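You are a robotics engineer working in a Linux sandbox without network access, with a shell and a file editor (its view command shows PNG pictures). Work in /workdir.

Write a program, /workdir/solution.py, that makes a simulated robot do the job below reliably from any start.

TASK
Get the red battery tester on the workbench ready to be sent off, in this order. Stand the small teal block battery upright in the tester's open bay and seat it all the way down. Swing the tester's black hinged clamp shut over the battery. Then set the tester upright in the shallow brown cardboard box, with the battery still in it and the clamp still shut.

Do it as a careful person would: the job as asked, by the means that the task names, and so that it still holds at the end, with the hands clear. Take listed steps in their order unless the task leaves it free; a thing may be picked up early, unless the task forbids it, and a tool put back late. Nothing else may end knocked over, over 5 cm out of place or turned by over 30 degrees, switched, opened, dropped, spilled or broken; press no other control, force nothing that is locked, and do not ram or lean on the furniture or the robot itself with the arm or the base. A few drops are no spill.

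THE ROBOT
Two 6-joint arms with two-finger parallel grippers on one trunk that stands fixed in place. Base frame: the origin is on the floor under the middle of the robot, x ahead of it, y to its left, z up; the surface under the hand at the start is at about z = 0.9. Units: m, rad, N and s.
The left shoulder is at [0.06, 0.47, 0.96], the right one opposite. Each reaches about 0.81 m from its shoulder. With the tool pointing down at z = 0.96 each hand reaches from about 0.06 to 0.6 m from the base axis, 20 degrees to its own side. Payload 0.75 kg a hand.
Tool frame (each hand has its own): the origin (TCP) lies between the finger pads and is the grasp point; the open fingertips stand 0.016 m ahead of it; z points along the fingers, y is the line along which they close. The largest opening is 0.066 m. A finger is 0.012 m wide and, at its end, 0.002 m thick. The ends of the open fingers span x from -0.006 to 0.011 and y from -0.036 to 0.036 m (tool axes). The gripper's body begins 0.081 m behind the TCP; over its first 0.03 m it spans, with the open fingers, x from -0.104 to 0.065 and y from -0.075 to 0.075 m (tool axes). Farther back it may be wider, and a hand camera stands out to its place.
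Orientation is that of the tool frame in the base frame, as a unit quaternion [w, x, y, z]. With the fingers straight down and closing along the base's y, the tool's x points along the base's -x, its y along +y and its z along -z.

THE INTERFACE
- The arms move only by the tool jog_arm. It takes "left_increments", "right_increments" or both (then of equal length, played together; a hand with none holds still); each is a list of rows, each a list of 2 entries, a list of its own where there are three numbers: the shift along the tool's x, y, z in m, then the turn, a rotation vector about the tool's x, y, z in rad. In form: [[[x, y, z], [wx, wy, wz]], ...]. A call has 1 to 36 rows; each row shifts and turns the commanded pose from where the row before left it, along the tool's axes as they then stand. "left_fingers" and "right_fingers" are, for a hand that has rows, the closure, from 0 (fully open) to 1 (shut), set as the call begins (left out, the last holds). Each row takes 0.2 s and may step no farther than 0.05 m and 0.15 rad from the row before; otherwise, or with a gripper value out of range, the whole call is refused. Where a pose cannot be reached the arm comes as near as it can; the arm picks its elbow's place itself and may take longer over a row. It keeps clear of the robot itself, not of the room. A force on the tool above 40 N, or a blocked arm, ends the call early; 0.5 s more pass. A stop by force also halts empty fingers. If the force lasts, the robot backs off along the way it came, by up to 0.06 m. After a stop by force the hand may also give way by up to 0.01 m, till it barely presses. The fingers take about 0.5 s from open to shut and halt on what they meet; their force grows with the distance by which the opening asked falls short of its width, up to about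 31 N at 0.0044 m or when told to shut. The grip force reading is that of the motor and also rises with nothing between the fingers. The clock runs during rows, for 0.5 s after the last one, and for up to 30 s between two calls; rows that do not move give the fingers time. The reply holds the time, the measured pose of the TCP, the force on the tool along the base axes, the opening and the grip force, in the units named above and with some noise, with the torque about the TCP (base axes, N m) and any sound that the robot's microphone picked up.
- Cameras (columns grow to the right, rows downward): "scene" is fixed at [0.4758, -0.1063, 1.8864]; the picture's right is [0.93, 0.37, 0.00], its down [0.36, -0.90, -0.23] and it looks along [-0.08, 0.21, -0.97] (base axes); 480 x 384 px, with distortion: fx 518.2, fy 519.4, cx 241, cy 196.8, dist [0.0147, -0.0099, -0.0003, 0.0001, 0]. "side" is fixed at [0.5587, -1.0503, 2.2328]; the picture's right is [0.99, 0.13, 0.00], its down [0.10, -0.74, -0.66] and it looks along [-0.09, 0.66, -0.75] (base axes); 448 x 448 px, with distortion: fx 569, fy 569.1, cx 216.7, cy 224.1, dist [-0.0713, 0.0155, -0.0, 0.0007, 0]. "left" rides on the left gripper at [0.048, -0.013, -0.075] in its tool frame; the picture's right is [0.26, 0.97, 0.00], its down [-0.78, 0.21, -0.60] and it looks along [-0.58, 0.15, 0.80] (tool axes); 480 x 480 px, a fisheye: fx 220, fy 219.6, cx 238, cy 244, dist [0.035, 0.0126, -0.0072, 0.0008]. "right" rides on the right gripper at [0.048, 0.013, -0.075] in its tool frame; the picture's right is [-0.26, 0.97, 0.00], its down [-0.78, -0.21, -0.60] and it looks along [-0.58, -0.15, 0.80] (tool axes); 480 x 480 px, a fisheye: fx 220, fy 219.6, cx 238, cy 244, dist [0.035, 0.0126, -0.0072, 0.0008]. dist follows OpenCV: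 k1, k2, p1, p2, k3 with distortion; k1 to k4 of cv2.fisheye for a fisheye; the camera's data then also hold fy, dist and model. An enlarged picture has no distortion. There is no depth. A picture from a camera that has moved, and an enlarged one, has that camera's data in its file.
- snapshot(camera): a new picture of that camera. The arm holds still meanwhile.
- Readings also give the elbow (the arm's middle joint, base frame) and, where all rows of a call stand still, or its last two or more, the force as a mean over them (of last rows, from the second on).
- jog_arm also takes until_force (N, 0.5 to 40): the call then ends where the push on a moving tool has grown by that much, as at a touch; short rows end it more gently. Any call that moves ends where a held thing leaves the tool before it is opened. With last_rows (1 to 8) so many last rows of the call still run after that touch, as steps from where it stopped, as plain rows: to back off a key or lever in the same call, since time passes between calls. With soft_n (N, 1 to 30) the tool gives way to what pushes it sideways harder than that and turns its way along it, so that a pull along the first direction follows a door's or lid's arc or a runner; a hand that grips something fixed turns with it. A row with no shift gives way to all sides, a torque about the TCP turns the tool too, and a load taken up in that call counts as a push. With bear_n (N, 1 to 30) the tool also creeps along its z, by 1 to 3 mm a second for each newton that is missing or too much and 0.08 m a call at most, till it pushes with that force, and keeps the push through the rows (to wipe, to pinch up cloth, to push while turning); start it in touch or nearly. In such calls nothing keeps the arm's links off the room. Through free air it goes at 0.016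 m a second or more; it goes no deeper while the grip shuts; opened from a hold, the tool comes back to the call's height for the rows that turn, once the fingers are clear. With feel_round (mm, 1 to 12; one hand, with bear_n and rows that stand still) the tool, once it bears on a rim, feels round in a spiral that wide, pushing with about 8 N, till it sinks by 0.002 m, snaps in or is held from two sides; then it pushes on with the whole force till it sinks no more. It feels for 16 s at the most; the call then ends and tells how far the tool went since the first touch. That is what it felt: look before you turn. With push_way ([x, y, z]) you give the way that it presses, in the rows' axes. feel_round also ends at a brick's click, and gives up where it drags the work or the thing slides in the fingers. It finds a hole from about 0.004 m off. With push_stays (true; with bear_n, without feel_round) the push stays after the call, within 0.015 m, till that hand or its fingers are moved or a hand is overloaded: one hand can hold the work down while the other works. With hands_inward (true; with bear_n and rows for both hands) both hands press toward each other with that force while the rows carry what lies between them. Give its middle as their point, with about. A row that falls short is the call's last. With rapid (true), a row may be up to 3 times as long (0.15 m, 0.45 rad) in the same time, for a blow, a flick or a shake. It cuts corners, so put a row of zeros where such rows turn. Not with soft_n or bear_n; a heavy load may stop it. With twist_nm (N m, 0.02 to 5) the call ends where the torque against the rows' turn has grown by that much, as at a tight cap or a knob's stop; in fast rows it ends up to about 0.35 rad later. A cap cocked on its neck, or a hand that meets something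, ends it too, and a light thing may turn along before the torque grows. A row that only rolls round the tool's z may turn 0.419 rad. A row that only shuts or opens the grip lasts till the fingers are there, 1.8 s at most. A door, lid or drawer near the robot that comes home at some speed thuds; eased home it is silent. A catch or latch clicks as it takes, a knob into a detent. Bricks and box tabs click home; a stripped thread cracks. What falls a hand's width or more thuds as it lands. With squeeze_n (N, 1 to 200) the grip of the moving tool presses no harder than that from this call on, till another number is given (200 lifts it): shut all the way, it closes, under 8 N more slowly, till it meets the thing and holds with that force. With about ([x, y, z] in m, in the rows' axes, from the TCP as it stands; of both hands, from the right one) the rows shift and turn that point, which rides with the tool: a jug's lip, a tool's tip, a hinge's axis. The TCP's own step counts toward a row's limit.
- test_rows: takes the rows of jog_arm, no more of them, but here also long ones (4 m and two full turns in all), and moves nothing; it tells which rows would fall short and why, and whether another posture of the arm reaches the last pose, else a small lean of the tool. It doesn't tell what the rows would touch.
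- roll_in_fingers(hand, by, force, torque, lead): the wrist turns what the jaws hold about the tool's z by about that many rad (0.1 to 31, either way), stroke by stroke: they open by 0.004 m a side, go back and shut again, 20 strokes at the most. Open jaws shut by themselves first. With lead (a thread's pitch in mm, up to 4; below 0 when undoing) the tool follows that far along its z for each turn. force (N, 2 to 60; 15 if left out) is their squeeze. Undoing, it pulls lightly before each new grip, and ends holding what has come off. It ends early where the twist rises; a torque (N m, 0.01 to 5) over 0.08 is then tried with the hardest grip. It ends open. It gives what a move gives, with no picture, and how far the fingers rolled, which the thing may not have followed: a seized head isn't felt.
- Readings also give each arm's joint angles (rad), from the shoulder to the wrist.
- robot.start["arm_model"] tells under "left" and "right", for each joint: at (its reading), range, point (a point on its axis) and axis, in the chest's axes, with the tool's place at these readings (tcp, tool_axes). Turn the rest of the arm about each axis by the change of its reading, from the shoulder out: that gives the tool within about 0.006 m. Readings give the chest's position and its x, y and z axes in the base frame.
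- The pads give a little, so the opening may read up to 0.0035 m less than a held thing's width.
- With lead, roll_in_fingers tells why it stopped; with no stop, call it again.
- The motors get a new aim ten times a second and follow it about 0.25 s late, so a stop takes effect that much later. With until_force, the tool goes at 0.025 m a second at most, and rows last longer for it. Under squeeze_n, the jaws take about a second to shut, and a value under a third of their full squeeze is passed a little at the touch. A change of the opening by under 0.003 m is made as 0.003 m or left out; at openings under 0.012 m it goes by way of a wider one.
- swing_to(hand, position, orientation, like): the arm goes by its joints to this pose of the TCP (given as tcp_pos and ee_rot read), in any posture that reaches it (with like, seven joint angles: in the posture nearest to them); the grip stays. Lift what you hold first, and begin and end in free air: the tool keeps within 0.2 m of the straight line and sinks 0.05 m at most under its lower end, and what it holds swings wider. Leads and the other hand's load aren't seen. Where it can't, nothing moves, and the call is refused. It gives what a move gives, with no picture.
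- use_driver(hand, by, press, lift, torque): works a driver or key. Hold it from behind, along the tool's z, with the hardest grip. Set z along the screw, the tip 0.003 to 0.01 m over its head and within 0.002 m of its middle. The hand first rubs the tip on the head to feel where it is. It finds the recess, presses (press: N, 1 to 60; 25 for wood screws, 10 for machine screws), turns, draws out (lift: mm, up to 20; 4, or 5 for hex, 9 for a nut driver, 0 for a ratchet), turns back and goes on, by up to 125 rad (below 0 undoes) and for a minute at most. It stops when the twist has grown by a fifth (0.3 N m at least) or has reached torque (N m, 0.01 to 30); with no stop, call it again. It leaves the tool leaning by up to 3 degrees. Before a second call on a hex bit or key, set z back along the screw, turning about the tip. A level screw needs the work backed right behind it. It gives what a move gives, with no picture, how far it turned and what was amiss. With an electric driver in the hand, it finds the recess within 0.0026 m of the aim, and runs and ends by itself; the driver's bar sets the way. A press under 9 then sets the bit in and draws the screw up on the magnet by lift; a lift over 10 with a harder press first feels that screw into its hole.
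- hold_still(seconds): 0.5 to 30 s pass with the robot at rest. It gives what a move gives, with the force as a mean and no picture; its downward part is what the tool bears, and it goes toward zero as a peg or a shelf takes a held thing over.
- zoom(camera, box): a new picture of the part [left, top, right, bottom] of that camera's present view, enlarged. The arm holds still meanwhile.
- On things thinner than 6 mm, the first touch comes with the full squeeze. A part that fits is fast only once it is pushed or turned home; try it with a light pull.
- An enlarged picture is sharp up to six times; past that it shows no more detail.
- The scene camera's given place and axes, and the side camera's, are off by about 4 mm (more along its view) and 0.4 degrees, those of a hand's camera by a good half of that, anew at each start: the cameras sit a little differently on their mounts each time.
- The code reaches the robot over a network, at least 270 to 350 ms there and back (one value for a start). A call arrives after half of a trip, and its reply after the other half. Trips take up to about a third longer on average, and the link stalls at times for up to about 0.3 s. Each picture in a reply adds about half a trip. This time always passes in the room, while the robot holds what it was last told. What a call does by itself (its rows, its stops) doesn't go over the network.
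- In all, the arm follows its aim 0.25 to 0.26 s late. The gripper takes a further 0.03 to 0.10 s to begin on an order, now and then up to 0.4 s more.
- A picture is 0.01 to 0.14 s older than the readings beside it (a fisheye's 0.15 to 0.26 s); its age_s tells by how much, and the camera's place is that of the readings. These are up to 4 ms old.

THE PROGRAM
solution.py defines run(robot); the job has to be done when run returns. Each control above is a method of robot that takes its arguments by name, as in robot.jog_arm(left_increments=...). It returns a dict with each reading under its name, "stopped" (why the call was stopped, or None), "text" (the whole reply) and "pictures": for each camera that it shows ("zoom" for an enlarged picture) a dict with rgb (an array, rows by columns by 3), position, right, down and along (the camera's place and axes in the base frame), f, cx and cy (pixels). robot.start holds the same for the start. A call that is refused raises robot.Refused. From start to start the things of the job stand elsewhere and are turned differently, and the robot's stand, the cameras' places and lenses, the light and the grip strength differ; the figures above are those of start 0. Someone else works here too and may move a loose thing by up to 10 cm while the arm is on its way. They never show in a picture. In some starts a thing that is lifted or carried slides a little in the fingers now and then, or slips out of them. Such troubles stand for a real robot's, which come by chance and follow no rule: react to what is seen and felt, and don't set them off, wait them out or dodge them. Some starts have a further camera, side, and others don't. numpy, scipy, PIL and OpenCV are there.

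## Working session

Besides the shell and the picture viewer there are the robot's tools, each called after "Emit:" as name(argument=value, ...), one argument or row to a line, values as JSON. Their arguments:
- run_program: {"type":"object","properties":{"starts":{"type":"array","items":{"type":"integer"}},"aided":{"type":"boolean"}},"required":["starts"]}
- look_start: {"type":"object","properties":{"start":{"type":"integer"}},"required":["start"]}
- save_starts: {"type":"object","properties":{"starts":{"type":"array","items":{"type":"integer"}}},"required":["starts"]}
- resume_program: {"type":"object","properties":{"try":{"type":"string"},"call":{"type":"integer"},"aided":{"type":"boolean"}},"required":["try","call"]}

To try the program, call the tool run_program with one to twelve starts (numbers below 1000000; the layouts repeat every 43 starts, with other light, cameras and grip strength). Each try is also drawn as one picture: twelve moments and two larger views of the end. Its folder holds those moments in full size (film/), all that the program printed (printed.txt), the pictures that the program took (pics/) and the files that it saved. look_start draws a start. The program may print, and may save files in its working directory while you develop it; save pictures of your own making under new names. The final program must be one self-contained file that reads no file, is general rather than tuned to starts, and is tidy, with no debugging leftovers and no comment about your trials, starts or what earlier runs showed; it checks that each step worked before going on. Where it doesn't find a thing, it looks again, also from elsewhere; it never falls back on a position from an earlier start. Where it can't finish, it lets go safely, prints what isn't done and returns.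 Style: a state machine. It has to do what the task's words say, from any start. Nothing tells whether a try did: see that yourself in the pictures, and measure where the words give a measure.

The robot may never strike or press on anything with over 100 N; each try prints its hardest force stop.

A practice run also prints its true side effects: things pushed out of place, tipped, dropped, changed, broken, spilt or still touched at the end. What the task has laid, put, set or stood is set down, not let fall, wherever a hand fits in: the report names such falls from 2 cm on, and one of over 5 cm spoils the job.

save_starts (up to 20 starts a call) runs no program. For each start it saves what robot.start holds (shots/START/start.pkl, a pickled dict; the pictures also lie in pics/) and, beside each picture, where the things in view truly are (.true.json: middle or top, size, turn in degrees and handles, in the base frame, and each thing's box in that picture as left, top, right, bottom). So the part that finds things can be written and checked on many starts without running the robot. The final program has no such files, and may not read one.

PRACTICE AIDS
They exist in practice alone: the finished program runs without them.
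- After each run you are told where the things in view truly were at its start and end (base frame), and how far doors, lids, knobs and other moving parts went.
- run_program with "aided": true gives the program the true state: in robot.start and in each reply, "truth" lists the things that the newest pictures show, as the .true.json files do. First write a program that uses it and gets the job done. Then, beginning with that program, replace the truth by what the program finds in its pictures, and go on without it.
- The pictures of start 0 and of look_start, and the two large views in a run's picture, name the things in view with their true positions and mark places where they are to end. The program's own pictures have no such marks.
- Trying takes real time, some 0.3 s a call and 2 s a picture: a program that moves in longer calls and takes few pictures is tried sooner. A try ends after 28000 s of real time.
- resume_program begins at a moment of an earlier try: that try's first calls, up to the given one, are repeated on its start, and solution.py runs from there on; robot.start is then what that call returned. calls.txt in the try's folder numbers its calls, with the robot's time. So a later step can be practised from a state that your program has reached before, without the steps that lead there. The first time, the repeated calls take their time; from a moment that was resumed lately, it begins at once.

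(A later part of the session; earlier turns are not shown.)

```bash
cd /workdir && cat src/e_job.py
```

```text
# ---------------------------------------------------------------- the job

class State(enum.Enum):
    CLEAR_RIGHT_ARM = enum.auto()
    SURVEY = enum.auto()
    INSPECT = enum.auto()
    DECIDE = enum.auto()
    SHIFT = enum.auto()
    TAKE_BATTERY = enum.auto()
    SEAT_BATTERY = enum.auto()
    SHUT_CLAMP = enum.auto()
    TAKE_TESTER = enum.auto()
    BOX_TESTER = enum.auto()
    LET_GO = enum.auto()
    WITHDRAW = enum.auto()
    END = enum.auto()


class Load:
    """The thing in the fingers: how it was gripped, where it stood and its pose between the pads."""

    def __init__(self, name, way, origin, tool):
        self.name, self.way, self.origin, self.tries = name, way, origin, 0
        held, planned = inverse(tool) @ origin, inverse(way.poses[-1])
        self.held = pose(rot(np.cross(held[:3, :3] @ planned[1, :3], EYE[1]))) @ held
        self.held[1, 3] = planned[1, 3]


class Job:
    """The state machine. Each state is the method of its name and returns the next state."""

    MOST_TROUBLES = 12
    MOST_SHIFTS = 8

    def __init__(self, robot):
        self.robot, self.hand, self.scene = robot, Hand(robot), Scene()
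        self.planner = Planner(self.hand, self.scene)
        self.load = self.plan = self.boxed = None
        self.troubles, self.shifts = [], 0

    def run(self):
        state = State.CLEAR_RIGHT_ARM
        while state is not State.END:
            try:
                state = getattr(self, state.name.lower())()
            except (Trouble, self.robot.Refused) as trouble:
                self.troubles.append(str(trouble))
                print(f"{state.name}: {trouble}")
                hopeless = state is State.WITHDRAW or len(self.troubles) > self.MOST_TROUBLES + 4
                state = State.END if hopeless else State.LET_GO
        print("Not done: " + "; ".join(self.left_to_do()) if self.left_to_do() else "Done.")

    def left_to_do(self):
        steps = (("seating the battery in the bay", self.scene.loaded), ("shutting the clamp", self.scene.shut),
                 ("setting the tester in the box", self.boxed))
        return [step for step, done in steps if not done]

    # ------------------------------------------------------------ states

    def clear_right_arm(self):
        """The left hand does the work, so the right one waits in front of its own shoulder."""
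        spot = self.hand.reach.shoulder * [1, -1, 1] + [0.23, 0, 0.21]
        if np.linalg.norm(spot - self.robot.start["right_tcp_pos"]) > 0.08:
            self.robot.swing_to(hand="right", position=spot.tolist(), orientation=[0, 0, 1, 0],
                                like=list(self.robot.start["right_joint angles"]))
        return State.SURVEY

    def survey(self):
        """Finds the tester, the box, the battery and whatever else stands about."""
        hand, scene = self.hand, self.scene
        self.travel(self.lookout(len(self.troubles)), WIDEST)
        fixed = [self.snapshot(camera) for camera in ("scene", "side") if camera in self.robot.start["pictures"]]
        wide = [hand.look()]
        fits = [search_tester(picture, scene.clamp, scene.loaded) for picture in fixed + wide]
        fit = max(filter(None, fits), key=lambda found: found.share * min(found.count, 120), default=None)
        if fit is None or fit.share < 0.4:
            raise Trouble("the tester was not found")
        scene.tester, scene.battery = self.upright(fit.pose), None
        self.face_tester()
        fit = self.inspect_here()
        if fits[0] is not None and fits[0].share > 0.7 and gap_between(fits[0].pose, scene.tester)[0] < 0.03:
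            scene.tester = self.upright(fits[0].pose)
            hand.correct_by(fit.picture, fit.seen, scene.tester)
        wide[0].place = hand.corrected(wide[0].reading) @ hand.mount
        wide.append(hand.look())
        self.face(self.planner.box_views, self.planner.facing(search_box(fixed[:1] + wide)[0][:3, 3]))
        wide.append(hand.look())
        scene.box, score = search_box(fixed[:1] + wide)
        if score < 0.25:
            raise Trouble("the box was not found")
        scene.tester = self.upright(scene.tester)
        if not scene.loaded:
            self.find_battery(battery_spots(fixed[:1] + wide))
            wide.append(hand.look())
        self.find_others(fixed[:1] + wide)
        self.note_boxed()
        return State.DECIDE

    def inspect(self):
        self.face_tester()
        self.inspect_here()
        self.note_boxed()
        if not self.scene.loaded and self.scene.battery is None:
            raise Trouble("the battery is not seated in the bay")
        return State.DECIDE

    def decide(self):
        """Chooses the next step, and first turns or shifts a thing that stands awkwardly for the arm."""
        scene, planner = self.scene, self.planner
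        if not self.left_to_do():
            return State.WITHDRAW
        if not scene.loaded and scene.clamp < 85 * DEG:
            raise Trouble("the clamp is not open")
        grips = planner.shut_grips if scene.shut else planner.open_grips
        if self.plan_shift("tester", grips, planner.tester_steps()):
            return State.SHIFT
        if scene.loaded:
            return State.TAKE_TESTER if scene.shut else State.SHUT_CLAMP
        if lean_of(scene.battery) > 45 * DEG:
            lying = levelled(pose(scene.battery[:3, :3]), 0.0)
            if self.plan_shift("battery", planner.battery_grips, planner.raising_steps(), lying):
                return State.SHIFT
        if self.plan_shift("battery", planner.battery_grips, planner.battery_steps()):
            return State.SHIFT
        return State.TAKE_BATTERY

    def shift(self):
        name, grip, place = self.plan
        self.shifts += 1
        self.take(name, grip)
        self.put(place)
        if name == "tester":
            return State.INSPECT
        self.find_battery([place[:2, 3]])
        return State.DECIDE

    def take_battery(self):
        self.plan = self.choose(self.planner.insertions, self.scene.tester, self.scene.solids("tester", "battery"),
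                                self.planner.taking_costs())
        self.take("battery", self.plan.take)
        return State.SEAT_BATTERY

    def seat_battery(self):
        """Steers the battery over the bay by what the hand's camera shows of both, and lowers it home."""
        hand, scene, load = self.hand, self.scene, self.load

        def way():
            return insertion_way(inverse(load.held), load.way.width)

        def steer(height, within):
            for _ in range(4):
                target = shifted(scene.tester @ way().poses[2], height * UP)
                if hand.is_at(target, within, 5 * MM):
                    return True
                hand.settle(target, within, 3, 5 * MM)
                self.see_both(0.015)
            return hand.is_at(shifted(scene.tester @ way().poses[2], height * UP), 2 * within, 7 * MM)

        self.travel(scene.tester @ way().poses[0])
        self.see_both(0.03)
        for _ in range(3):
            if steer(30 * MM, 3 * MM) and steer(20 * MM, 1.5 * MM):
                if self.lower(scene.tester @ way().poses[2]) < 7 * MM:
                    self.release(way().opening)
                    scene.battery, scene.loaded = None, True
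                    return State.INSPECT
                hand.move(shifted(hand.pose, 0.016 * UP), step=0.01)
                self.see_both(0.015)
        raise Trouble("the battery does not go down into the bay")

    def shut_clamp(self):
        hand, scene = self.hand, self.scene
        way = self.choose(self.planner.pushes, scene.tester, scene.solids("tester"))
        self.travel(scene.tester @ way.poses[0], way.opening)
        self.see_tester(0.03)
        hand.settle(scene.tester @ way.poses[1], 2.5 * MM)
        for part in (way.poses[2:4], way.poses[4:6], way.poses[6:-1]):
            hand.move(*(scene.tester @ part), step=5 * MM)
        hand.move(shifted(scene.tester @ way.poses[-1], 0.015 * UP))
        scene.clamp = 0.0
        return State.INSPECT

    def take_tester(self):
        self.take("tester", self.choose(self.planner.shut_grips, self.scene.tester, self.scene.solids("tester"),
                                        self.planner.boxing_costs()))
        return State.BOX_TESTER

    def box_tester(self):
        """Carries the tester over the box, makes sure that the box is still there and sets it down."""
        for _ in range(4):
            place, cost = self.planner.resting_place(self.load.way)
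            if cost >= HOPELESS:
                raise Trouble("no place in the box is within reach")
            self.travel(shifted(place, CARRY * UP) @ inverse(self.load.held))
            if not self.box_has_moved():
                self.see_load()
                self.put(place)
                return State.INSPECT
        raise Trouble("the box is not seen at rest")

    def let_go(self):
        """After trouble: sets down what is still held, where it came from, and draws back."""
        hand, load = self.hand, self.load
        if load is None or not self.holding():
            self.release(max(hand.opening, load.way.opening if load else 0.03))
        elif load.tries < 3:
            load.tries += 1
            hand.move(shifted(hand.pose, 0.02 * UP), step=0.01)
            self.put(load.origin)
        else:
            lowest = skin_of(self.scene.shape(load.name, hand.pose @ load.held))[:, 2].min()
            self.lower(shifted(hand.pose, (BENCH - lowest) * UP))
            self.release(load.way.opening)
        return State.SURVEY if len(self.troubles) < self.MOST_TROUBLES else State.WITHDRAW

    def withdraw(self):
        self.travel(self.lookout(0))
        return State.END

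    # ------------------------------------------------------------ choosing

    def choose(self, ways, frame, solids, extra=0.0):
        way, cost = self.planner.best(ways, frame, solids, extra + self.whim(ways))
        if cost >= HOPELESS:
            raise Trouble("no way to do the step from here")
        return way

    def whim(self, ways):
        """Small costs that change with each trouble, so that a step is not tried the same way again."""
        count = len(self.troubles)
        return np.random.default_rng(count).random(len(ways)) * min(count, 3)

    def plan_shift(self, name, grips, steps, rest=HERE):
        cost = self.planner.outlook(name, steps, getattr(self.scene, name))
        found = self.shifts < self.MOST_SHIFTS and cost > 6 and self.planner.shift(name, grips, steps, rest, cost - 3)
        if found:
            self.plan = (name, *found)
        return bool(found)

    def lookout(self, turn):
        """One of a few poses high over the bench's front edge."""
        bearing = (-0.85, -0.6, -1.05)[turn % 3]
        return pose(tool_axes(bearing + 0.5, 0.2), self.hand.reach.shoulder + rot_z(bearing) @ [0.37, 0, 0.22])

    # ------------------------------------------------------------ seeing

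    def snapshot(self, camera):
        return Picture(self.robot.snapshot(camera=camera)["pictures"][camera])

    def upright(self, T):
        return flat_pose(*T[:2, 3], yaw_of(T), self.scene.floor_under(T))

    def face(self, ways, frame):
        way = self.planner.best(ways, frame, self.scene.solids(), self.whim(ways))[0]
        self.travel(frame @ way.poses[0], WIDEST)

    def see_tester(self, may_move, picture=None, clamp_known=True):
        """Measures the standing tester with the hand's camera, and the hand's lean by it."""
        scene = self.scene
        picture = picture or self.hand.look(skin_of(scene.shape("tester", scene.tester)))
        state = (scene.clamp if clamp_known else None, scene.loaded)
        fit = fit_tester(picture, scene.tester, *state)
        if fit.share < 0.75:
            fit = max(filter(None, (fit, search_tester(picture, *state))), key=lambda found: found.share)
        if not clamp_known and fit.count:
            fit = self.see_clamp(fit)
        if fit.share < 0.6 or fit.count < 50 or lean_of(fit.pose) > 10 * DEG:
            raise Trouble("the tester is not seen standing where it was")
        distance, angle = gap_between(self.upright(fit.pose), scene.tester)
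        self.hand.level_by(picture, fit.seen, scene.floor_under(fit.pose))
        scene.tester = self.upright(fit.pose)
        if distance > may_move or angle > may_move / 0.1:
            raise Trouble("the tester has moved")
        return fit

    def see_clamp(self, fit):
        """Measures the clamp's angle, and the tester better with the clamp's help."""
        scene = self.scene
        for _ in range(2):
            angle, black = clamp_angle(fit.picture, fit.seen)
            rest = 0.0 if angle < 15 * DEG else CLAMP_OPEN if angle > 108 * DEG else angle
            fit = fit_tester(fit.picture, fit.pose, rest, scene.loaded)
        if black < 0.45:
            raise Trouble("the clamp is not seen well")
        scene.clamp = rest if abs(angle - rest) < 10 * DEG else angle
        return fit

    def face_tester(self):
        self.face(self.planner.shut_views if self.scene.shut else self.planner.open_views, self.scene.tester)

    def inspect_here(self):
        """Measures the clamp's angle and whether the battery stands on the floor of the bay."""
        scene = self.scene
        sweep = [apply(clamp_frame(angle), corners(CLAMP_TAB)) for angle in (0, 1, CLAMP_OPEN)]
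        picture = self.hand.look(apply(scene.tester, np.vstack([corners(CASE)] + sweep)))
        fit = self.see_tester(0.06, picture, clamp_known=False)
        points = battery_showing(inverse(fit.seen)[:3, 3], scene.clamp)
        if len(points) > 15:
            teal = picture.sample(picture.teal.astype(float), picture.project(apply(fit.seen, points)))
            scene.loaded = bool(teal.mean() > 0.15)
        if scene.loaded and not scene.shut:
            scene.loaded = battery_is_seated(picture, fit.seen, scene.clamp)
        return fit

    def find_others(self, pictures):
        """Finds what else stands about; what crowds the work is also looked at from above."""
        scene = self.scene
        scene.others = []
        known = scene.solids()
        scene.others = find_obstacles(pictures, known)
        work = [T for T in (scene.tester, scene.battery) if T is not None]
        near = [solid for solid in scene.others if clearance(work, np.zeros((1, 3)), [solid], 0.2).min() < 0.13]
        if near:
            T, cuboid = max(near, key=lambda solid: np.prod(solid[1][1]))
            self.face(self.planner.top_views, self.planner.facing(T[:3, 3] + cuboid[1] * UP))
            scene.others = find_obstacles(pictures + [self.hand.look()], known)

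    def box_has_moved(self):
        """Looks at the box again, and notes where it is if that is elsewhere."""
        box, score = search_box([self.snapshot("scene"), self.hand.look()])
        distance, angle = gap_between(box, self.scene.box)
        moved = score > 0.2 and (distance > 12 * MM or abs(wrap(angle, np.pi)) > 4 * DEG)
        if moved:
            self.scene.box = box
        return moved

    def note_boxed(self):
        self.boxed = self.scene.in_box(apply(self.scene.tester, corners(CASE)), -3 * MM)

    def find_battery(self, spots):
        """Looks closely at these places until the battery is found and its plus side told."""
        scene = self.scene
        for spot in list(spots)[:3]:
            scene.battery = flat_pose(*spot, 0)
            frame = self.planner.facing(np.array([*spot, BENCH + 0.02]))
            for turn in (0, 1, -1):
                self.face(self.planner.battery_views, frame @ pose(rot_z(turn)))
                picture = self.hand.look(apply(frame, corners(block(-40, 40, -40, 40, -20, 30))))
                fit = search_battery(picture, spot, scene.floors_near(frame))
                if fit.worth < 0.75:
                    break
                found, lead = marked_way_round(fit)
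                scene.battery = self.at_rest(found)
                if lead > 0.4 or turn < 0:
                    return
        scene.battery = None
        raise Trouble("the battery was not found")

    def at_rest(self, T):
        """The pose in which the battery rests flat on what is under it, unless it plainly doesn't."""
        flat = min((levelled(T, BENCH + floor) for floor in self.scene.floors_near(T)),
                   key=lambda rest: gap_between(rest, T)[0])
        distance, angle = gap_between(flat, T)
        return flat if distance < 0.018 and angle < 16 * DEG else T

    def see_battery(self, may_move):
        """Measures the resting battery with the hand's camera, and the hand's height by it."""
        hand, scene = self.hand, self.scene
        picture = hand.look(apply(scene.battery, corners(grown(BATTERY, 10 * MM))))
        nudges = sorted(itertools.product((0, -12, 12), (0, -12, 12), [0]), key=np.linalg.norm)
        fit = best_fit((fit_battery(picture, shifted(scene.battery, np.array(nudge) * MM)) for nudge in nudges), 0.9)
        if fit.worth < 0.75 or gap_between(fit.pose, scene.battery)[0] > may_move:
            raise Trouble("the battery is not seen where it was")
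        scene.battery = self.at_rest(fit.pose)
        hand.offset[2] += (apply(scene.battery, BATTERY.mean(0)) - apply(fit.pose, BATTERY.mean(0)))[2]

    def see_load(self):
        """Measures how the thing sits in the fingers."""
        hand, scene, load = self.hand, self.scene, self.load
        if not self.holding() or abs(hand.opening - load.way.width) > 5 * MM:
            raise Trouble(f"the {load.name} has slipped out of the fingers")
        guess = hand.pose @ load.held
        if load.name == "tester":
            picture = hand.look(apply(guess, corners(CASE)))
            fit = best_fit((fit_tester(picture, T, scene.clamp, scene.loaded) for T in slides(guess, hand.pose)), 0.78)
        else:
            picture = hand.look(apply(guess, corners(grown(BATTERY, 5 * MM))))
            fit = fit_held_battery(picture, guess, hand.pose)
        if fit.worth < (0.3 if load.name == "tester" else 0.7):
            raise Trouble(f"the {load.name} does not sit right in the fingers")
        load.held = inverse(hand.pose) @ fit.pose

    def see_both(self, may_move):
        """Measures the held battery and the tester from the same place."""
        self.see_load()
        picture = self.hand.look(apply(self.scene.tester, corners(CASE)))
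        picture.cover(apply(inverse(self.hand.mount) @ self.load.held, corners(grown(BATTERY, 2 * MM))))
        self.see_tester(may_move, picture)

    # ------------------------------------------------------------ moving

    def holding(self):
        return self.hand.opening > 8 * MM and self.hand.reply["left_finger_force"] > 8

    def travel(self, goal, opening=None):
        hand, load = self.hand, self.load
        points = gripper_points(round(max(hand.opening, opening or 0), 3))
        if load is None:
            hand.move(*self.planner.route(goal, points, self.scene.solids() + [BENCH_TOP]), opening=opening)
            return
        points = np.vstack([points, skin_of(self.scene.shape(load.name, load.held))])
        for T in self.planner.route(goal, points, self.scene.solids(load.name) + [BENCH_TOP], True):
            if gap_between(hand.pose, T)[0] > 4 * MM:
                hand.move(T, step=0.02)
                hand.settle(T, 3 * MM, 2)

    def take(self, name, way):
        """Steers the fingers round the thing by sight, grips it and lifts it a little."""
        hand, scene = self.hand, self.scene
        see = self.see_tester if name == "tester" else self.see_battery
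        self.travel(getattr(scene, name) @ way.poses[0], way.opening)
        for T, may_move in zip(way.poses[1:], (0.03, 0.01)):
            see(may_move)
            arrived = hand.settle(getattr(scene, name) @ T)
        if not arrived:
            raise Trouble(f"the fingers did not get round the {name}")
        if name == "tester":
            hand.move(shifted(hand.pose, -4 * MM * UP), step=3 * MM)
        hand.grip(0.0)
        self.load = Load(name, way, getattr(scene, name), hand.pose)
        self.see_load()
        hand.settle(shifted(hand.pose, 0.02 * UP), 3 * MM, 3)
        self.see_load()

    def put(self, place):
        """Carries the load over the place, sets it down and lets go."""
        load = self.load
        self.travel(shifted(place, 0.025 * UP) @ inverse(load.held))
        with contextlib.suppress(Trouble):
            self.see_load()
        self.hand.settle(shifted(place, 0.012 * UP) @ inverse(load.held), 2.5 * MM)
        if self.lower(place @ inverse(load.held)) > 0.02:
            raise Trouble(f"something is under the {load.name}")
        setattr(self.scene, load.name, place)
        self.release(load.way.opening)

    def lower(self, target):
        """Lowers the hand to the target and on until the load bears; gives how far above it that was."""
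        hand = self.hand
        hand.move(target, step=4 * MM)
        for count in range(5):
            before = hand.pose[2, 3]
            hand.move(pose(target[:3, :3], [*target[:2, 3], before - 4 * MM]), step=3 * MM)
            if before - hand.pose[2, 3] < MM and (count or hand.pose[2, 3] < target[2, 3] + MM):
                break
        return hand.pose[2, 3] - target[2, 3]

    def release(self, opening):
        hand = self.hand
        self.load = None
        hand.grip(opening)
        if clearance(hand.pose, gripper_points(WIDEST), self.scene.solids() + [BENCH_TOP])[0] < 0.03:
            hand.move(self.planner.retreat(), step=0.01)


def run(robot):
    Job(robot).run()
```

```bash
cd /workdir && cat src/b_pic.py
```

```text
# ---------------------------------------------------------------- pictures

class Picture:
    """One picture with its lens; place is the camera's pose in the base frame as far as it is known."""

    def __init__(self, data):
        self.rgb = np.asarray(data["rgb"]).astype(np.float32)
        self.focus = np.array([data["f"], data.get("fy", data["f"])], float)
        self.centre = np.array([data["cx"], data["cy"]], float)
        self.fisheye = data.get("model") == "fisheye"
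        self.dist = np.array(data.get("dist", np.zeros(5)), float)
        axes = np.array([data["right"], data["down"], data["along"]], float).T
        self.place = pose(Rotation.from_matrix(axes).as_matrix(), data["position"])
        self.size = np.array(self.rgb.shape[1::-1])
        self.smooth = cv2.GaussianBlur(self.rgb, (0, 0), 0.8)
        self.clear = np.ones(self.rgb.shape[:2], np.uint8)
        self.on_hand = False

    def project(self, points):
        """Pixels of points given in the camera's frame."""
        k = self.dist
        if self.fisheye:
            radius = np.linalg.norm(points[..., :2], axis=-1, keepdims=True) + 1e-12
            angle = np.minimum(np.arctan2(radius, points[..., 2:]), 1.6)
            plane = points[..., :2] / radius * angle * np.polyval([*k[3::-1], 1], angle ** 2)
        else:
            plane = points[..., :2] / np.maximum(points[..., 2:], 1e-3)
            square = np.minimum((plane ** 2).sum(-1, keepdims=True), 1.5)
            plane = plane * (1 + k[0] * square + k[1] * square ** 2)
        return plane * self.focus + self.centre

    def pixels(self, points):
        """Pixels of points given in the base frame."""
        return self.project(apply(inverse(self.place), points))

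    def sample(self, image, pixels, outside=0.0):
        return map_coordinates(image, [pixels[..., 1], pixels[..., 0]], order=1, cval=outside)

    def cover(self, points, margin=0, mask=None):
        """Marks the convex hull of these points of the camera's frame as hiding what is behind."""
        hull = cv2.convexHull(np.clip(self.project(points), -5000, 5000).astype(np.int32))
        mask = self.clear if mask is None else mask
        cv2.fillConvexPoly(mask, hull, 0)
        if margin:
            cv2.polylines(mask, [hull], True, 0, 2 * margin)

    def cover_fingers(self, mount, opening):
        self.on_hand = True
        for finger in apply(inverse(mount), finger_slices(opening)):
            for near, far in zip(finger[:-1], finger[1:]):
                self.cover(np.vstack([near, far]), int(0.02 * self.focus[0]))

    def top_view(self, image, middle, half, cell, z):
        """The image laid on the level plane at height z; rows follow y and columns x."""
        steps = np.arange(-round(half / cell), round(half / cell) + 1) * cell
        x, y = np.meshgrid(middle[0] + steps, middle[1] + steps)
        where = self.pixels(np.stack([x, y, np.full_like(x, z)], -1)).astype(np.float32)
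        return cv2.remap(image.astype(np.float32), where[..., 0], where[..., 1], cv2.INTER_LINEAR), x, y

    def chroma(self):
        """Green against red and blue against green; neither changes much with the light."""
        r, g, b = np.moveaxis(np.log(self.smooth + 6), -1, 0)
        return g - r, b - g

    def red(self):
        green, blue = self.chroma()
        return (green < -0.7) & (blue > 0.45 * green - 0.1)

    def teal(self):
        green, blue = self.chroma()
        return (green > 0.15) & (blue < np.minimum(0.06, 0.6 * green - 0.24))

    def brown(self):
        green, blue = self.chroma()
        return (green > -0.62) & (green < -0.1) & (blue < -0.27)

    def blackness(self):
        green, blue = self.chroma()
        return np.clip((green + blue + 0.95) / 0.5, 0, 1) * (green < 0.3) * (self.smooth.max(-1) < 110)

    def darkness(self):
        return -25 * np.log(self.smooth[..., :2].sum(-1) + 20)

    def channels(self):
        """Pictures in which the case, the battery, the display, the rim and black parts stand out."""
        r, g, b = np.moveaxis(self.smooth, -1, 0)
        near_teal = cv2.dilate(self.teal.astype(np.uint8), np.ones((9, 9))) > 0
        teal = np.where(near_teal, np.minimum(g - r - 0.8 * np.maximum(b - g, 0), 35), np.nan)
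        return [np.minimum(r - 1.5 * g, 50), teal, g - 0.3 * r, b, 25 * np.minimum(sum(self.chroma()), 0)]


RED, TEAL, PALE, SILVER, GREY = range(5)
WORK_MIDDLE = (0.55, 0.17)


# ---------------------------------------------------------------- fitting shapes to edges
# An edge sample is a row: point, direction of the edge, outward direction, channel.

def edge_samples(start, along, length, outward, channel, spacing):
    count = max(2, int(length / spacing))
    points = start + np.outer((np.arange(count) + 0.5) / count * length, along)
    return np.c_[points, np.tile(np.r_[along, outward, channel], (count, 1))]


def outline(cuboid, radius, eye, channel, spacing=3 * MM, glances=(0.0,)):
    """The outline of a cuboid with rounded edges as seen from eye.

    A glossy face loses its colour when it is seen at less than some glancing angle, whose sine lies among
    the glances; only the edges are given that bound the colour at all of them.
    """
    low, high = grown(cuboid, -radius)
    rows = [np.zeros((0, 10))]
    for a, side_b, side_c, turn in itertools.product(range(3), (-1, 1), (-1, 1), (-1, 1)):
        b, c = (a + 1) % 3, (a + 2) % 3
        start = np.where(EYE[b] * side_b + EYE[c] * side_c > 0, high, low)
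        ray = (start - eye) * (1 - EYE[a])
        length = np.hypot(np.linalg.norm(ray), (low[a] + high[a]) / 2 - eye[a])
        ratios = np.minimum((radius + length * np.array(glances)) / (np.linalg.norm(ray) + 1e-9), 1)[:, None]
        normals = turn * np.cross(EYE[a], unit(ray)) * np.sqrt(1 - ratios ** 2) - unit(ray) * ratios
        if (normals[:, [b, c]] * [side_b, side_c] > 0).all():
            rows.append(edge_samples(start + normals[0] * radius, EYE[a], high[a] - low[a], normals[0], channel,
                                     spacing))
    return np.vstack(rows)


def top_edges(cuboid, channel, way=1, spacing=2 * MM):
    rows = []
    for a, side in itertools.product((0, 1), (0, 1)):
        start = cuboid[1].copy()
        start[a], start[1 - a] = cuboid[0, a] + MM, cuboid[side, 1 - a]
        length = cuboid[1, a] - cuboid[0, a] - 2 * MM
        rows.append(edge_samples(start, EYE[a], length, EYE[1 - a] * (2 * side - 1) * way, channel, spacing))
    return np.vstack(rows)


def round_edges(cuboid, eye, channel):
    """The outline, seen from eye, of the upright cylinder that fills the cuboid."""
    middle, outward = cuboid.mean(0), rot(np.outer(np.arange(16) * np.pi / 8, UP))[:, 0]
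    points = middle + outward * (cuboid[1] - middle)
    points[:, 2] = np.where(dot(eye - points, outward) > 0, *cuboid[:, 2])
    return np.c_[points, np.cross(UP, outward), outward, np.full(16, channel)]


def crosses(points, ends, solids):
    """Which of the segments from points to ends pass through one of the solids."""
    hit = np.zeros(len(points), bool)
    for T, (low, high) in solids:
        starts = apply(inverse(T), points)
        rays = apply(inverse(T), ends) - starts + 1e-12
        a, b = (low - starts) / rays, (high - starts) / rays
        enter, leave = np.minimum(a, b).max(1), np.maximum(a, b).min(1)
        hit |= (leave > np.maximum(enter, 2 * MM / np.linalg.norm(rays, axis=1))) & (enter < 1)
    return hit


def unhidden(rows, eye, in_front, behind=()):
    points = rows[:, :3]
    return rows[~crosses(points, eye, in_front) & ~crosses(points, 2 * points - eye, behind)]


def clamp_edges(eye, angle):
    T = clamp_frame(angle)
    eye, rows = apply(inverse(T), eye), []
    for part, other, radius in ((CLAMP_PLATE, CLAMP_TAB, MM), (CLAMP_TAB, CLAMP_PLATE, 2 * MM)):
        rows.append(unhidden(outline(part, radius, eye, GREY), eye, [(HERE, other)], [(HERE, other)]))
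    rows = np.vstack(rows)
    return np.c_[apply(T, rows[:, :3]), rows[:, 3:6] @ T[:3, :3].T, rows[:, 6:9] @ T[:3, :3].T, rows[:, 9]]


def tester_edges(eye, clamp=None, loaded=False):
    post, collar, button = ([(HERE, part)] for part in (POST, grown(COLLAR, -0.4 * MM), BUTTON))
    edges = unhidden(np.vstack([
        unhidden(outline(CASE, 5 * MM, eye, RED), eye, (), post + collar + button),
        unhidden(outline(POST, 0.5 * MM, eye, RED), eye, (), [(HERE, grown(CASE, MM))] + collar),
        unhidden(top_edges(DISPLAY, PALE), eye, post + collar),
        unhidden(np.vstack([top_edges(COLLAR, SILVER), top_edges(BAY, SILVER, -1)]), eye, post),
        unhidden(np.vstack([round_edges(part, eye, GREY) for part in (BUTTON, *LAMPS)]), eye, post + collar)]),
        eye, [(HERE, BATTERY + SEAT)] * loaded)
    if clamp is None:
        return edges
    grey = [(HERE, part) for part in [COLLAR, DISPLAY, BUTTON] + [BATTERY + SEAT] * loaded]
    return np.vstack([unhidden(edges, eye, clamp_solids(clamp)), unhidden(clamp_edges(eye, clamp), eye, post, grey)])


def battery_edges(eye):
    terminals = [(HERE, grown(part, 0.5 * MM)) for part in TERMINALS]
    return unhidden(outline(BATTERY, 1.5 * MM, eye, TEAL, 1.5 * MM, (0.14, 0.3)), eye, terminals)


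def match_edges(picture, seen, edges, reach):
    """Looks across each visible edge for the step in its channel: edges, pixels, normals, strengths."""
    at = picture.project(apply(seen, edges[:, :3]))
    keep = picture.sample(picture.clear, at) > 0.5
    edges, at = edges[keep], at[keep]
    along = unit(picture.project(apply(seen, edges[:, :3] + 1e-4 * edges[:, 3:6])) - at)
    outward = picture.project(apply(seen, edges[:, :3] + 1e-4 * edges[:, 6:9])) - at
    normal = np.c_[-along[:, 1], along[:, 0]]
    normal *= np.sign((normal * outward).sum(1))[:, None]
    step = max(0.5, reach / 30)
    offsets = np.arange(-reach - 2 * step, reach + 2.01 * step, step)
    grid = (at[:, None, None] + normal[:, None, None] * offsets[:, None, None]
            + along[:, None, None] * np.array([[-1.5], [0], [1.5]]))
    profile = np.zeros(grid.shape[:2])
    for index, channel in enumerate(picture.channels):
        own = edges[:, 9] == index
        profile[own] = picture.sample(channel, grid[own], np.nan).mean(2)
    outermost = edges[:, 9] <= TEAL
    profile[outermost] = np.fmax.accumulate(profile[outermost, ::-1], 1)[:, ::-1]
    offsets = offsets[1:-1]
    drop = np.nan_to_num(profile[:, :-2] - profile[:, 2:])
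    best = np.argmax(drop * np.exp(-0.5 * (offsets / reach) ** 2), 1)
    strength = drop[np.arange(len(edges)), best]
    weight = np.clip(drop - 0.6 * strength[:, None], 0, None) * (abs(offsets - offsets[best, None]) <= 5 * step)
    found = (weight * offsets).sum(1) / (weight.sum(1) + 1e-9)
    return edges, at + normal * found[:, None], normal, strength


class Fit:
    """A shape's pose in the camera's frame, with the number and share of its visible edges that agree."""

    def __init__(self, picture, start, edges_from, spread, reaches=(12, 8, 5, 3, 3), pivot=np.zeros(3)):
        self.picture, self.share, self.count, self.worth = picture, 0.0, 0, 0.0
        self.seen = start
        state = np.zeros(6)

        def moved(x):
            return start @ pose(rot(x[3:]), x[:3] + pivot - rot(x[3:]) @ pivot)

        for reach in reaches:
            edges = edges_from(inverse(self.seen)[:3, 3])
            edges, found, normal, strength = match_edges(picture, self.seen, edges, reach)
            usable = strength > 2.5
            if usable.sum() < 12:
                self.share, self.count = 0.0, 0
                return

            def miss(x):
                return ((picture.project(apply(moved(x), edges[:, :3])) - found) * normal).sum(1)

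            for _ in range(4):
                residual = miss(state)
                slope = np.array([miss(state + d) - residual for d in np.eye(6) * 1e-5]).T / 1e-5
                weight = usable / (1 + (residual / (reach / 5)) ** 2) / max(4.0, reach)
                normal_matrix = slope.T @ (slope * weight[:, None]) + np.diag(spread ** -2.0)
                state = state - np.linalg.solve(normal_matrix, slope.T @ (weight * residual) + state / spread ** 2)
            self.seen = moved(state)
            agree = usable & (abs(miss(state)) < 1.3)
            self.share, self.count = agree.mean(), agree.sum()
        self.worth = self.share * min(self.count / 40, 1)

    @property
    def pose(self):
        return self.picture.place @ self.seen


def best_fit(fits, enough):
    """The best of these fits, which are tried only until one is worth enough."""
    best = None
    for fit in fits:
        if best is None or fit.worth > best.worth:
            best = fit
            if fit.worth > enough:
                break
    return best


def spread_for(picture):
    """How far a thing that stands on the bench may seem to be off a first guess in this picture."""
    if picture.on_hand:
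        return np.array([20 * MM, 20 * MM, 15 * MM, 5 * DEG, 5 * DEG, 10 * DEG])
    return np.array([20 * MM, 20 * MM, 2 * MM, 0.5 * DEG, 0.5 * DEG, 10 * DEG])


def blobs(mask, x, y, cell):
    """Area and middle of each patch of a mask over a top view, largest first."""
    count, labels = cv2.connectedComponents(mask.astype(np.uint8))
    found = [((labels == i).sum() * cell ** 2, np.array([x[labels == i].mean(), y[labels == i].mean()]))
             for i in range(1, count)]
    return sorted(found, key=lambda item: -item[0])


def match_silhouette(picture, mask, middle, parts, level, yaws, half, cell, scales=(0.92, 1.0, 1.08)):
    """Slides the shape's parts, each painted with its value, over the top view; gives the best poses."""
    evidence = np.where(mask, 1.0, -1.0) * picture.clear
    view, x, y = picture.top_view(evidence, middle, 1.6 * half, cell, BENCH + level)
    eye = picture.place[:3, 3] - [*middle, BENCH]
    size, found = round(half / cell), []
    for yaw, scale in itertools.product(yaws, scales if picture.on_hand else (1.0,)):
        canvas = np.zeros((2 * size + 1, 2 * size + 1), np.float32)
        for points, value in parts:
            points = points @ rot_z(yaw).T
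            flat = eye[:2] + (points[:, :2] - eye[:2]) * (eye[2] - level) / np.maximum(eye[2] - points[:, 2:], 0.02)
            hull = cv2.convexHull(np.round((flat * scale / cell + size) * 16).astype(np.int32))
            cv2.fillConvexPoly(canvas, hull, value, shift=4)
        score = cv2.matchTemplate(view, canvas, cv2.TM_CCORR)
        row, column = np.add(np.unravel_index(score.argmax(), score.shape), size)
        spot = np.array([x[row, column], y[row, column], BENCH + level])
        spot = picture.place[:3, 3] + (spot - picture.place[:3, 3]) / scale
        found.append((score.max() / abs(canvas).sum(), flat_pose(*spot[:2], yaw, spot[2] - level)))
    return [T for _, T in sorted(found, key=lambda item: -item[0])]


def reaches_for(picture, point, most):
    """Ever narrower search widths in pixels, beginning with what this length measures at the point."""
    pixels = most * picture.focus[0] / np.linalg.norm(point - picture.place[:3, 3])
    return np.r_[np.geomspace(max(pixels, 3), 3, 7), 3]


def fit_tester(picture, guess, clamp=None, loaded=False):
    return Fit(picture, inverse(picture.place) @ guess, lambda eye: tester_edges(eye, clamp, loaded),
               spread_for(picture), reaches_for(picture, guess[:3, 3], 11 * MM))


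def silhouette(picture, seen, solids):
    """The pixels that these solids fill when their frame has this pose in the camera's."""
    mask = np.ones_like(picture.clear)
    for T, cuboid in solids:
        picture.cover(apply(seen @ T, corners(cuboid)), mask=mask)
    return mask == 0


def battery_fit(picture, guess, spread, pivot):
    """Fits the battery's edges; the fit's worth is mostly how well the picture's teal then fills its shape."""
    fit = Fit(picture, inverse(picture.place) @ guess, battery_edges, spread,
              reaches_for(picture, guess[:3, 3], 9 * MM), pivot)
    eye = inverse(fit.seen)[:3, 3] - BATTERY.mean(0)
    axis = np.argmax((abs(eye) - np.ptp(BATTERY, axis=0) / 2) / np.ptp(BATTERY, axis=0))
    face = grown(BATTERY, -MM)
    face[:, axis] = BATTERY[int(eye[axis] > 0), axis]
    front, whole, near = (silhouette(picture, fit.seen, [(HERE, part)]) & (picture.clear > 0)
                          for part in (face, BATTERY, grown(BATTERY, 15 * MM)))
    speck, letter = (np.ones((int(size * picture.focus[0] / np.linalg.norm(eye)) | 1,) * 2) for size in (0.0012, 0.013))
    teal = cv2.morphologyEx(picture.teal.astype(np.uint8), cv2.MORPH_OPEN, speck)
    filled = (cv2.morphologyEx(teal * whole, cv2.MORPH_CLOSE, letter) > 0) & whole
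    fit.worth = 0.8 * filled.sum() / ((filled | front | (teal > 0) & near).sum() + 50) + 0.2 * fit.share
    return fit


def fit_battery(picture, guess, spread=(15, 15, 6, 2, 2, 5)):
    """spread tells how far the guess may be off, in millimetres and degrees along the bench's axes."""
    spread = np.abs(np.reshape(spread, (2, 3)) @ abs(guess[:3, :3])) * [[MM], [DEG]]
    return battery_fit(picture, guess, spread.ravel(), BATTERY.mean(0))


def slides(T, tool):
    """Poses that a held thing may have come to by sliding down and turning between the pads."""
    return [shifted(tool @ pose(rot([0, turn * DEG, 0])) @ inverse(tool) @ T, -drop * MM * UP)
            for drop in (0, 6, 12) for turn in (0, -12, 12)]


def fit_held_battery(picture, guess, tool):
    """The pads leave the battery free only to slide and turn in their plane, and mostly it does neither."""
    def fit(T, slide, turn):
        across = abs(tool[:3, 1] @ T[:3, :3])
        spread = np.r_[(slide + (3 - slide) * across) * MM, (0.7 + (turn - 0.7) * across) * DEG]
        return battery_fit(picture, T, spread, apply(inverse(T), tool[:3, 3]))

    picture.clear[:] = 1
    still = fit(guess, 1.0, 0.5)
    moved = [fit(shifted(guess, -drop * MM * UP), 4, 4) for drop in (0, 7, 14)]
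    return max([still] + moved, key=lambda found: found.worth + 0.025 * (found is still)
               - np.dot(gap_between(found.pose, guess), (2, 0.15)))


# ---------------------------------------------------------------- finding the things

def on_bench(x, y):
    return (x > 0.28) & (x < 0.83) & (y < 0.6)


def search_tester(picture, clamp=None, loaded=False):
    """Finds the tester anywhere on the bench in this picture; gives its best fit, or None."""
    view, x, y = picture.top_view(picture.red() * picture.clear, WORK_MIDDLE, 0.5, 3 * MM, BENCH + CASE[1, 2])
    mask = cv2.morphologyEx((view > 0.5).astype(np.uint8), cv2.MORPH_CLOSE, np.ones((5, 5)))
    patches = blobs(mask * on_bench(x, y), x, y, 3 * MM)
    if not patches or patches[0][0] < 15e-4:
        return None
    ring = corners(CASE + [[-0.012, -0.012, 0], [0.012, 0.012, 0]])
    parts = [(ring, -0.5), (corners(CASE), 0.5), (corners(DISPLAY), -1.5), (corners(BUTTON), -1.5),
             (corners(COLLAR)[1::2], -0.7), (corners(POST), 0.7)]
    guesses = match_silhouette(picture, picture.red(), patches[0][1], parts, CASE[1, 2],
                               np.arange(0, 360, 6) * DEG, 0.12, 2 * MM)
    other = next(T for T in guesses if abs(wrap(yaw_of(T) - yaw_of(guesses[0]))) > 30 * DEG)
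    return max((fit_tester(picture, T, clamp, loaded) for T in guesses[:4] + [other]), key=lambda fit: fit.share)


def clamp_angle(picture, seen):
    """The angle at which the clamp covers the most black, and how black it is then.

    Its spring throws the clamp open or shut, so the angles between count for less.
    """
    black, rated = picture.blackness(), []
    known = (picture.clear > 0) & ~silhouette(picture, seen, [(HERE, BUTTON)])
    for angle in np.arange(0, 117, 1.5) * DEG:
        shape = silhouette(picture, seen, clamp_solids(angle)) & known
        if apply(inverse(seen @ clamp_frame(angle)), np.zeros(3))[2] < 0:
            shape &= ~silhouette(picture, seen, [(clamp_frame(angle), CLAMP_CONTACTS)])
        weight = 0.5 if 40 * DEG < angle < 90 * DEG else 1.0
        rated.append((weight * (black[shape] - 0.5).sum(), angle, black[shape].sum() / (shape.sum() + 30)))
    return max(rated)[1:]


def battery_is_seated(picture, seen, clamp):
    """Whether the battery stands upright on the floor of the bay of the tester that is seen in this pose."""
    seat = shifted(HERE, SEAT)
    for solid in [(HERE, part) for part in walls(COLLAR, BAY) + [POST]] + clamp_solids(clamp):
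        if crosses(apply(seat, corners(BATTERY)), inverse(seen)[:3, 3], [solid]).any():
            picture.cover(apply(seen @ solid[0], corners(solid[1])), 1)
    fit = fit_battery(picture, picture.place @ seen @ seat, (3, 3, 6, 5, 5, 8))
    standing = inverse(seen @ seat) @ fit.seen
    return bool(fit.worth > 0.7 and np.linalg.norm(standing[:3, 3]) < 8 * MM and lean_of(standing) < 12 * DEG)


def battery_spots(pictures):
    """The places on the bench that look most like the battery, the likeliest first."""
    score, cell = 0.0, 3 * MM
    for picture in pictures:
        view, x, y = picture.top_view(picture.teal * picture.clear, WORK_MIDDLE, 0.45, cell, BENCH + 24 * MM)
        score = score + np.clip(cv2.GaussianBlur(view, (0, 0), 4) - 2 * cv2.GaussianBlur(view, (0, 0), 14), 0, 0.3)
    score = cv2.GaussianBlur(score, (0, 0), 3) * on_bench(x, y)
    peaks = (score == cv2.dilate(score, np.ones((17, 17)))) & (score > 0.02)
    return np.c_[x[peaks], y[peaks]][np.argsort(-score[peaks])]


def search_battery(picture, middle, floors):
    """Finds the battery near this place in a close picture, standing or lying; gives its best fit."""
    mask = cv2.morphologyEx(picture.teal.astype(np.uint8), cv2.MORPH_CLOSE, np.ones((25, 25)))
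    fits = []
    for rest, floor in itertools.product(BATTERY_RESTS, floors):
        rest = shifted(rest, floor * UP)
        parts = [(apply(rest, corners(grown(BATTERY, 5 * MM))), -0.5), (apply(rest, corners(BATTERY)), 1.0)]
        guesses = match_silhouette(picture, mask, middle, parts, floor + 15 * MM, np.arange(0, 180, 7.5) * DEG,
                                   0.07, MM, (1.0,))
        other = next(T for T in guesses if abs(wrap(yaw_of(T) - yaw_of(guesses[0]), np.pi)) > 30 * DEG)
        fits += [fit_battery(picture, T @ rest) for T in (guesses[0], other)]
    fits.sort(key=lambda fit: -fit.worth)
    if fits[0].worth > 0.88:
        return fits[0]
    askew = [fit_battery(picture, fit.pose, (15, 15, 15, 20, 20, 20)) for fit in fits[:4]]
    return max(fits + askew, key=lambda fit: fit.worth - 0.04 * (fit in askew))


def marked_way_round(fit):
    """Of the four poses that share the battery's outline, the one that its marks agree with, and its lead."""
    picture, middle = fit.picture, BATTERY.mean(0)
    red, teal, brown = (mask.astype(np.float32) for mask in (picture.red(), picture.teal, picture.brown()))
    label = np.array(list(itertools.product(*(np.linspace(*PLUS_LABEL[:, a], n) for a, n in enumerate((6, 2, 6))))))
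    circle = rot(np.outer(np.arange(16) * np.pi / 8, UP))[:, 0]
    found = []
    for turn in (np.zeros(3), *(np.pi * EYE)):
        seen = fit.seen @ pose(rot(turn), middle - rot(turn) @ middle)

        def share(mask, points):
            shown = unhidden(points, inverse(seen)[:3, 3], [(HERE, grown(BATTERY, -0.1 * MM))])
            at = picture.project(apply(seen, shown))
            return (picture.sample(mask, at) * picture.sample(picture.clear, at)).sum() / len(points)

        metal = [[share(1 - np.maximum(teal, brown), TERMINALS[0].mean(0) * [side, 1, 1] + MM * UP + radius * MM * circle)
                  for radius in (1.5, 3.4)] for side in (1, -1)]
        found.append((3 * share(red, label) + (metal[0][0] + metal[1][0] + metal[1][1] - metal[0][1]) / 2, seen))
    found.sort(key=lambda item: -item[0])
    return picture.place @ found[0][1], found[0][0] - found[1][0]


def search_box(pictures):
    """Finds the box by the sharp lines of its rim and foot with plain brown inside; gives its pose and score."""
    cell, middle, layers = 2.5 * MM, np.array([0.55, -0.05]), 0.0
    for picture, level in itertools.product(pictures, (BOX[1, 2], BOX_FLOOR)):
        def view(image):
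            return picture.top_view(image, middle, 0.52, cell, BENCH + level)[0]

        known = cv2.erode(view(picture.clear), np.ones((7, 7)))
        brown = view(picture.brown())
        dark = view(picture.darkness())
        fine = dark - cv2.GaussianBlur(dark, (0, 0), 2.0)
        slope = cv2.Sobel(fine, -1, 1, 0) / 4 + 1j * cv2.Sobel(fine, -1, 0, 1) / 4
        lines = slope ** 2 / (abs(slope) ** 2 + 4) * known * cv2.blur(brown, (5, 5)) * (1.0 if level > 0.03 else 0.6)
        plain = known * brown * (0.25 - np.minimum(abs(cv2.GaussianBlur(dark, (0, 0), 1.5)
                                                       - cv2.GaussianBlur(dark, (0, 0), 6)) / 3, 0.6))
        layers = layers + np.dstack([lines.real, lines.imag, plain]).astype(np.float32)
    size, (long, short) = len(layers), np.round(BOX[1, :2] / cell - 0.6).astype(int)
    layers = cv2.GaussianBlur(layers, (0, 0), 1.0)
    best, found = -np.inf, None
    for yaw in np.arange(0, 180, 1.0) * DEG:
        turned = cv2.warpAffine(layers, cv2.getRotationMatrix2D((size // 2, size // 2), yaw / DEG, 1), (size, size))
        across = turned[..., 0] * np.cos(2 * yaw) + turned[..., 1] * np.sin(2 * yaw)
        ends = cv2.blur(np.maximum(across, 0), (1, 2 * short + 1))
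        sides = cv2.blur(np.maximum(-across, 0), (2 * long + 1, 1))
        score = sum(np.roll(ends, way * long, 1) + np.roll(sides, way * short, 0) for way in (-1, 1)) / 4
        score = (score + cv2.blur(turned[..., 2], (2 * long - 15, 2 * short - 15)))[short:-short, long:-long]
        if score.max() > best:
            row, column = np.add(np.unravel_index(score.argmax(), score.shape), (short, long)) - size // 2
            best, found = score.max(), flat_pose(*(middle + rot_z(yaw)[:2, :2] @ [column * cell, row * cell]), yaw)
    return found, best / len(pictures)


def find_obstacles(pictures, known):
    """Upright blocks around whatever else stands on the bench: what is not brown from any side."""
    cell, masks = 4 * MM, []
    for picture in pictures:
        clear = picture.clear.copy()
        for T, cuboid in known:
            picture.cover(apply(inverse(picture.place) @ T, corners(grown(cuboid, 6 * MM))), mask=clear)
        masks.append((clear, cv2.erode((picture.brown() * clear).astype(np.uint8), np.ones((3, 3)))))
    height, standing = 0.0, True
    for level in np.arange(1, 11) * 0.012:
        views = [[picture.top_view(mask, WORK_MIDDLE, 0.45, cell, BENCH + level) for mask in pair]
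                 for picture, pair in zip(pictures, masks)]
        x, y = views[0][0][1:]
        clear, brown = (np.sum([view[index][0] > 0.5 for view in views], 0) for index in (0, 1))
        standing = standing & (clear >= 2) & (brown == 0) & on_bench(x - 0.04, y + 0.06) & on_bench(x, y)
        height = height + 0.012 * standing
    solids = []
    for low, high in ((0.02, 0.036), (0.04, 0.06), (0.065, 0.084), (0.09, 0.12)):
        count, labels = cv2.connectedComponents((height > low).astype(np.uint8))
        for own in (labels == index for index in range(1, count)):
            if own.sum() >= 6:
                middle, size, angle = cv2.minAreaRect(np.c_[x[own], y[own]].astype(np.float32))
                top = np.array([*(np.array(size) / 2 + cell), min(height[own].max(), high) + 0.006])
                solids.append((flat_pose(*middle, angle * DEG), np.array([top * [-1, -1, 0], top])))
    return solids
```

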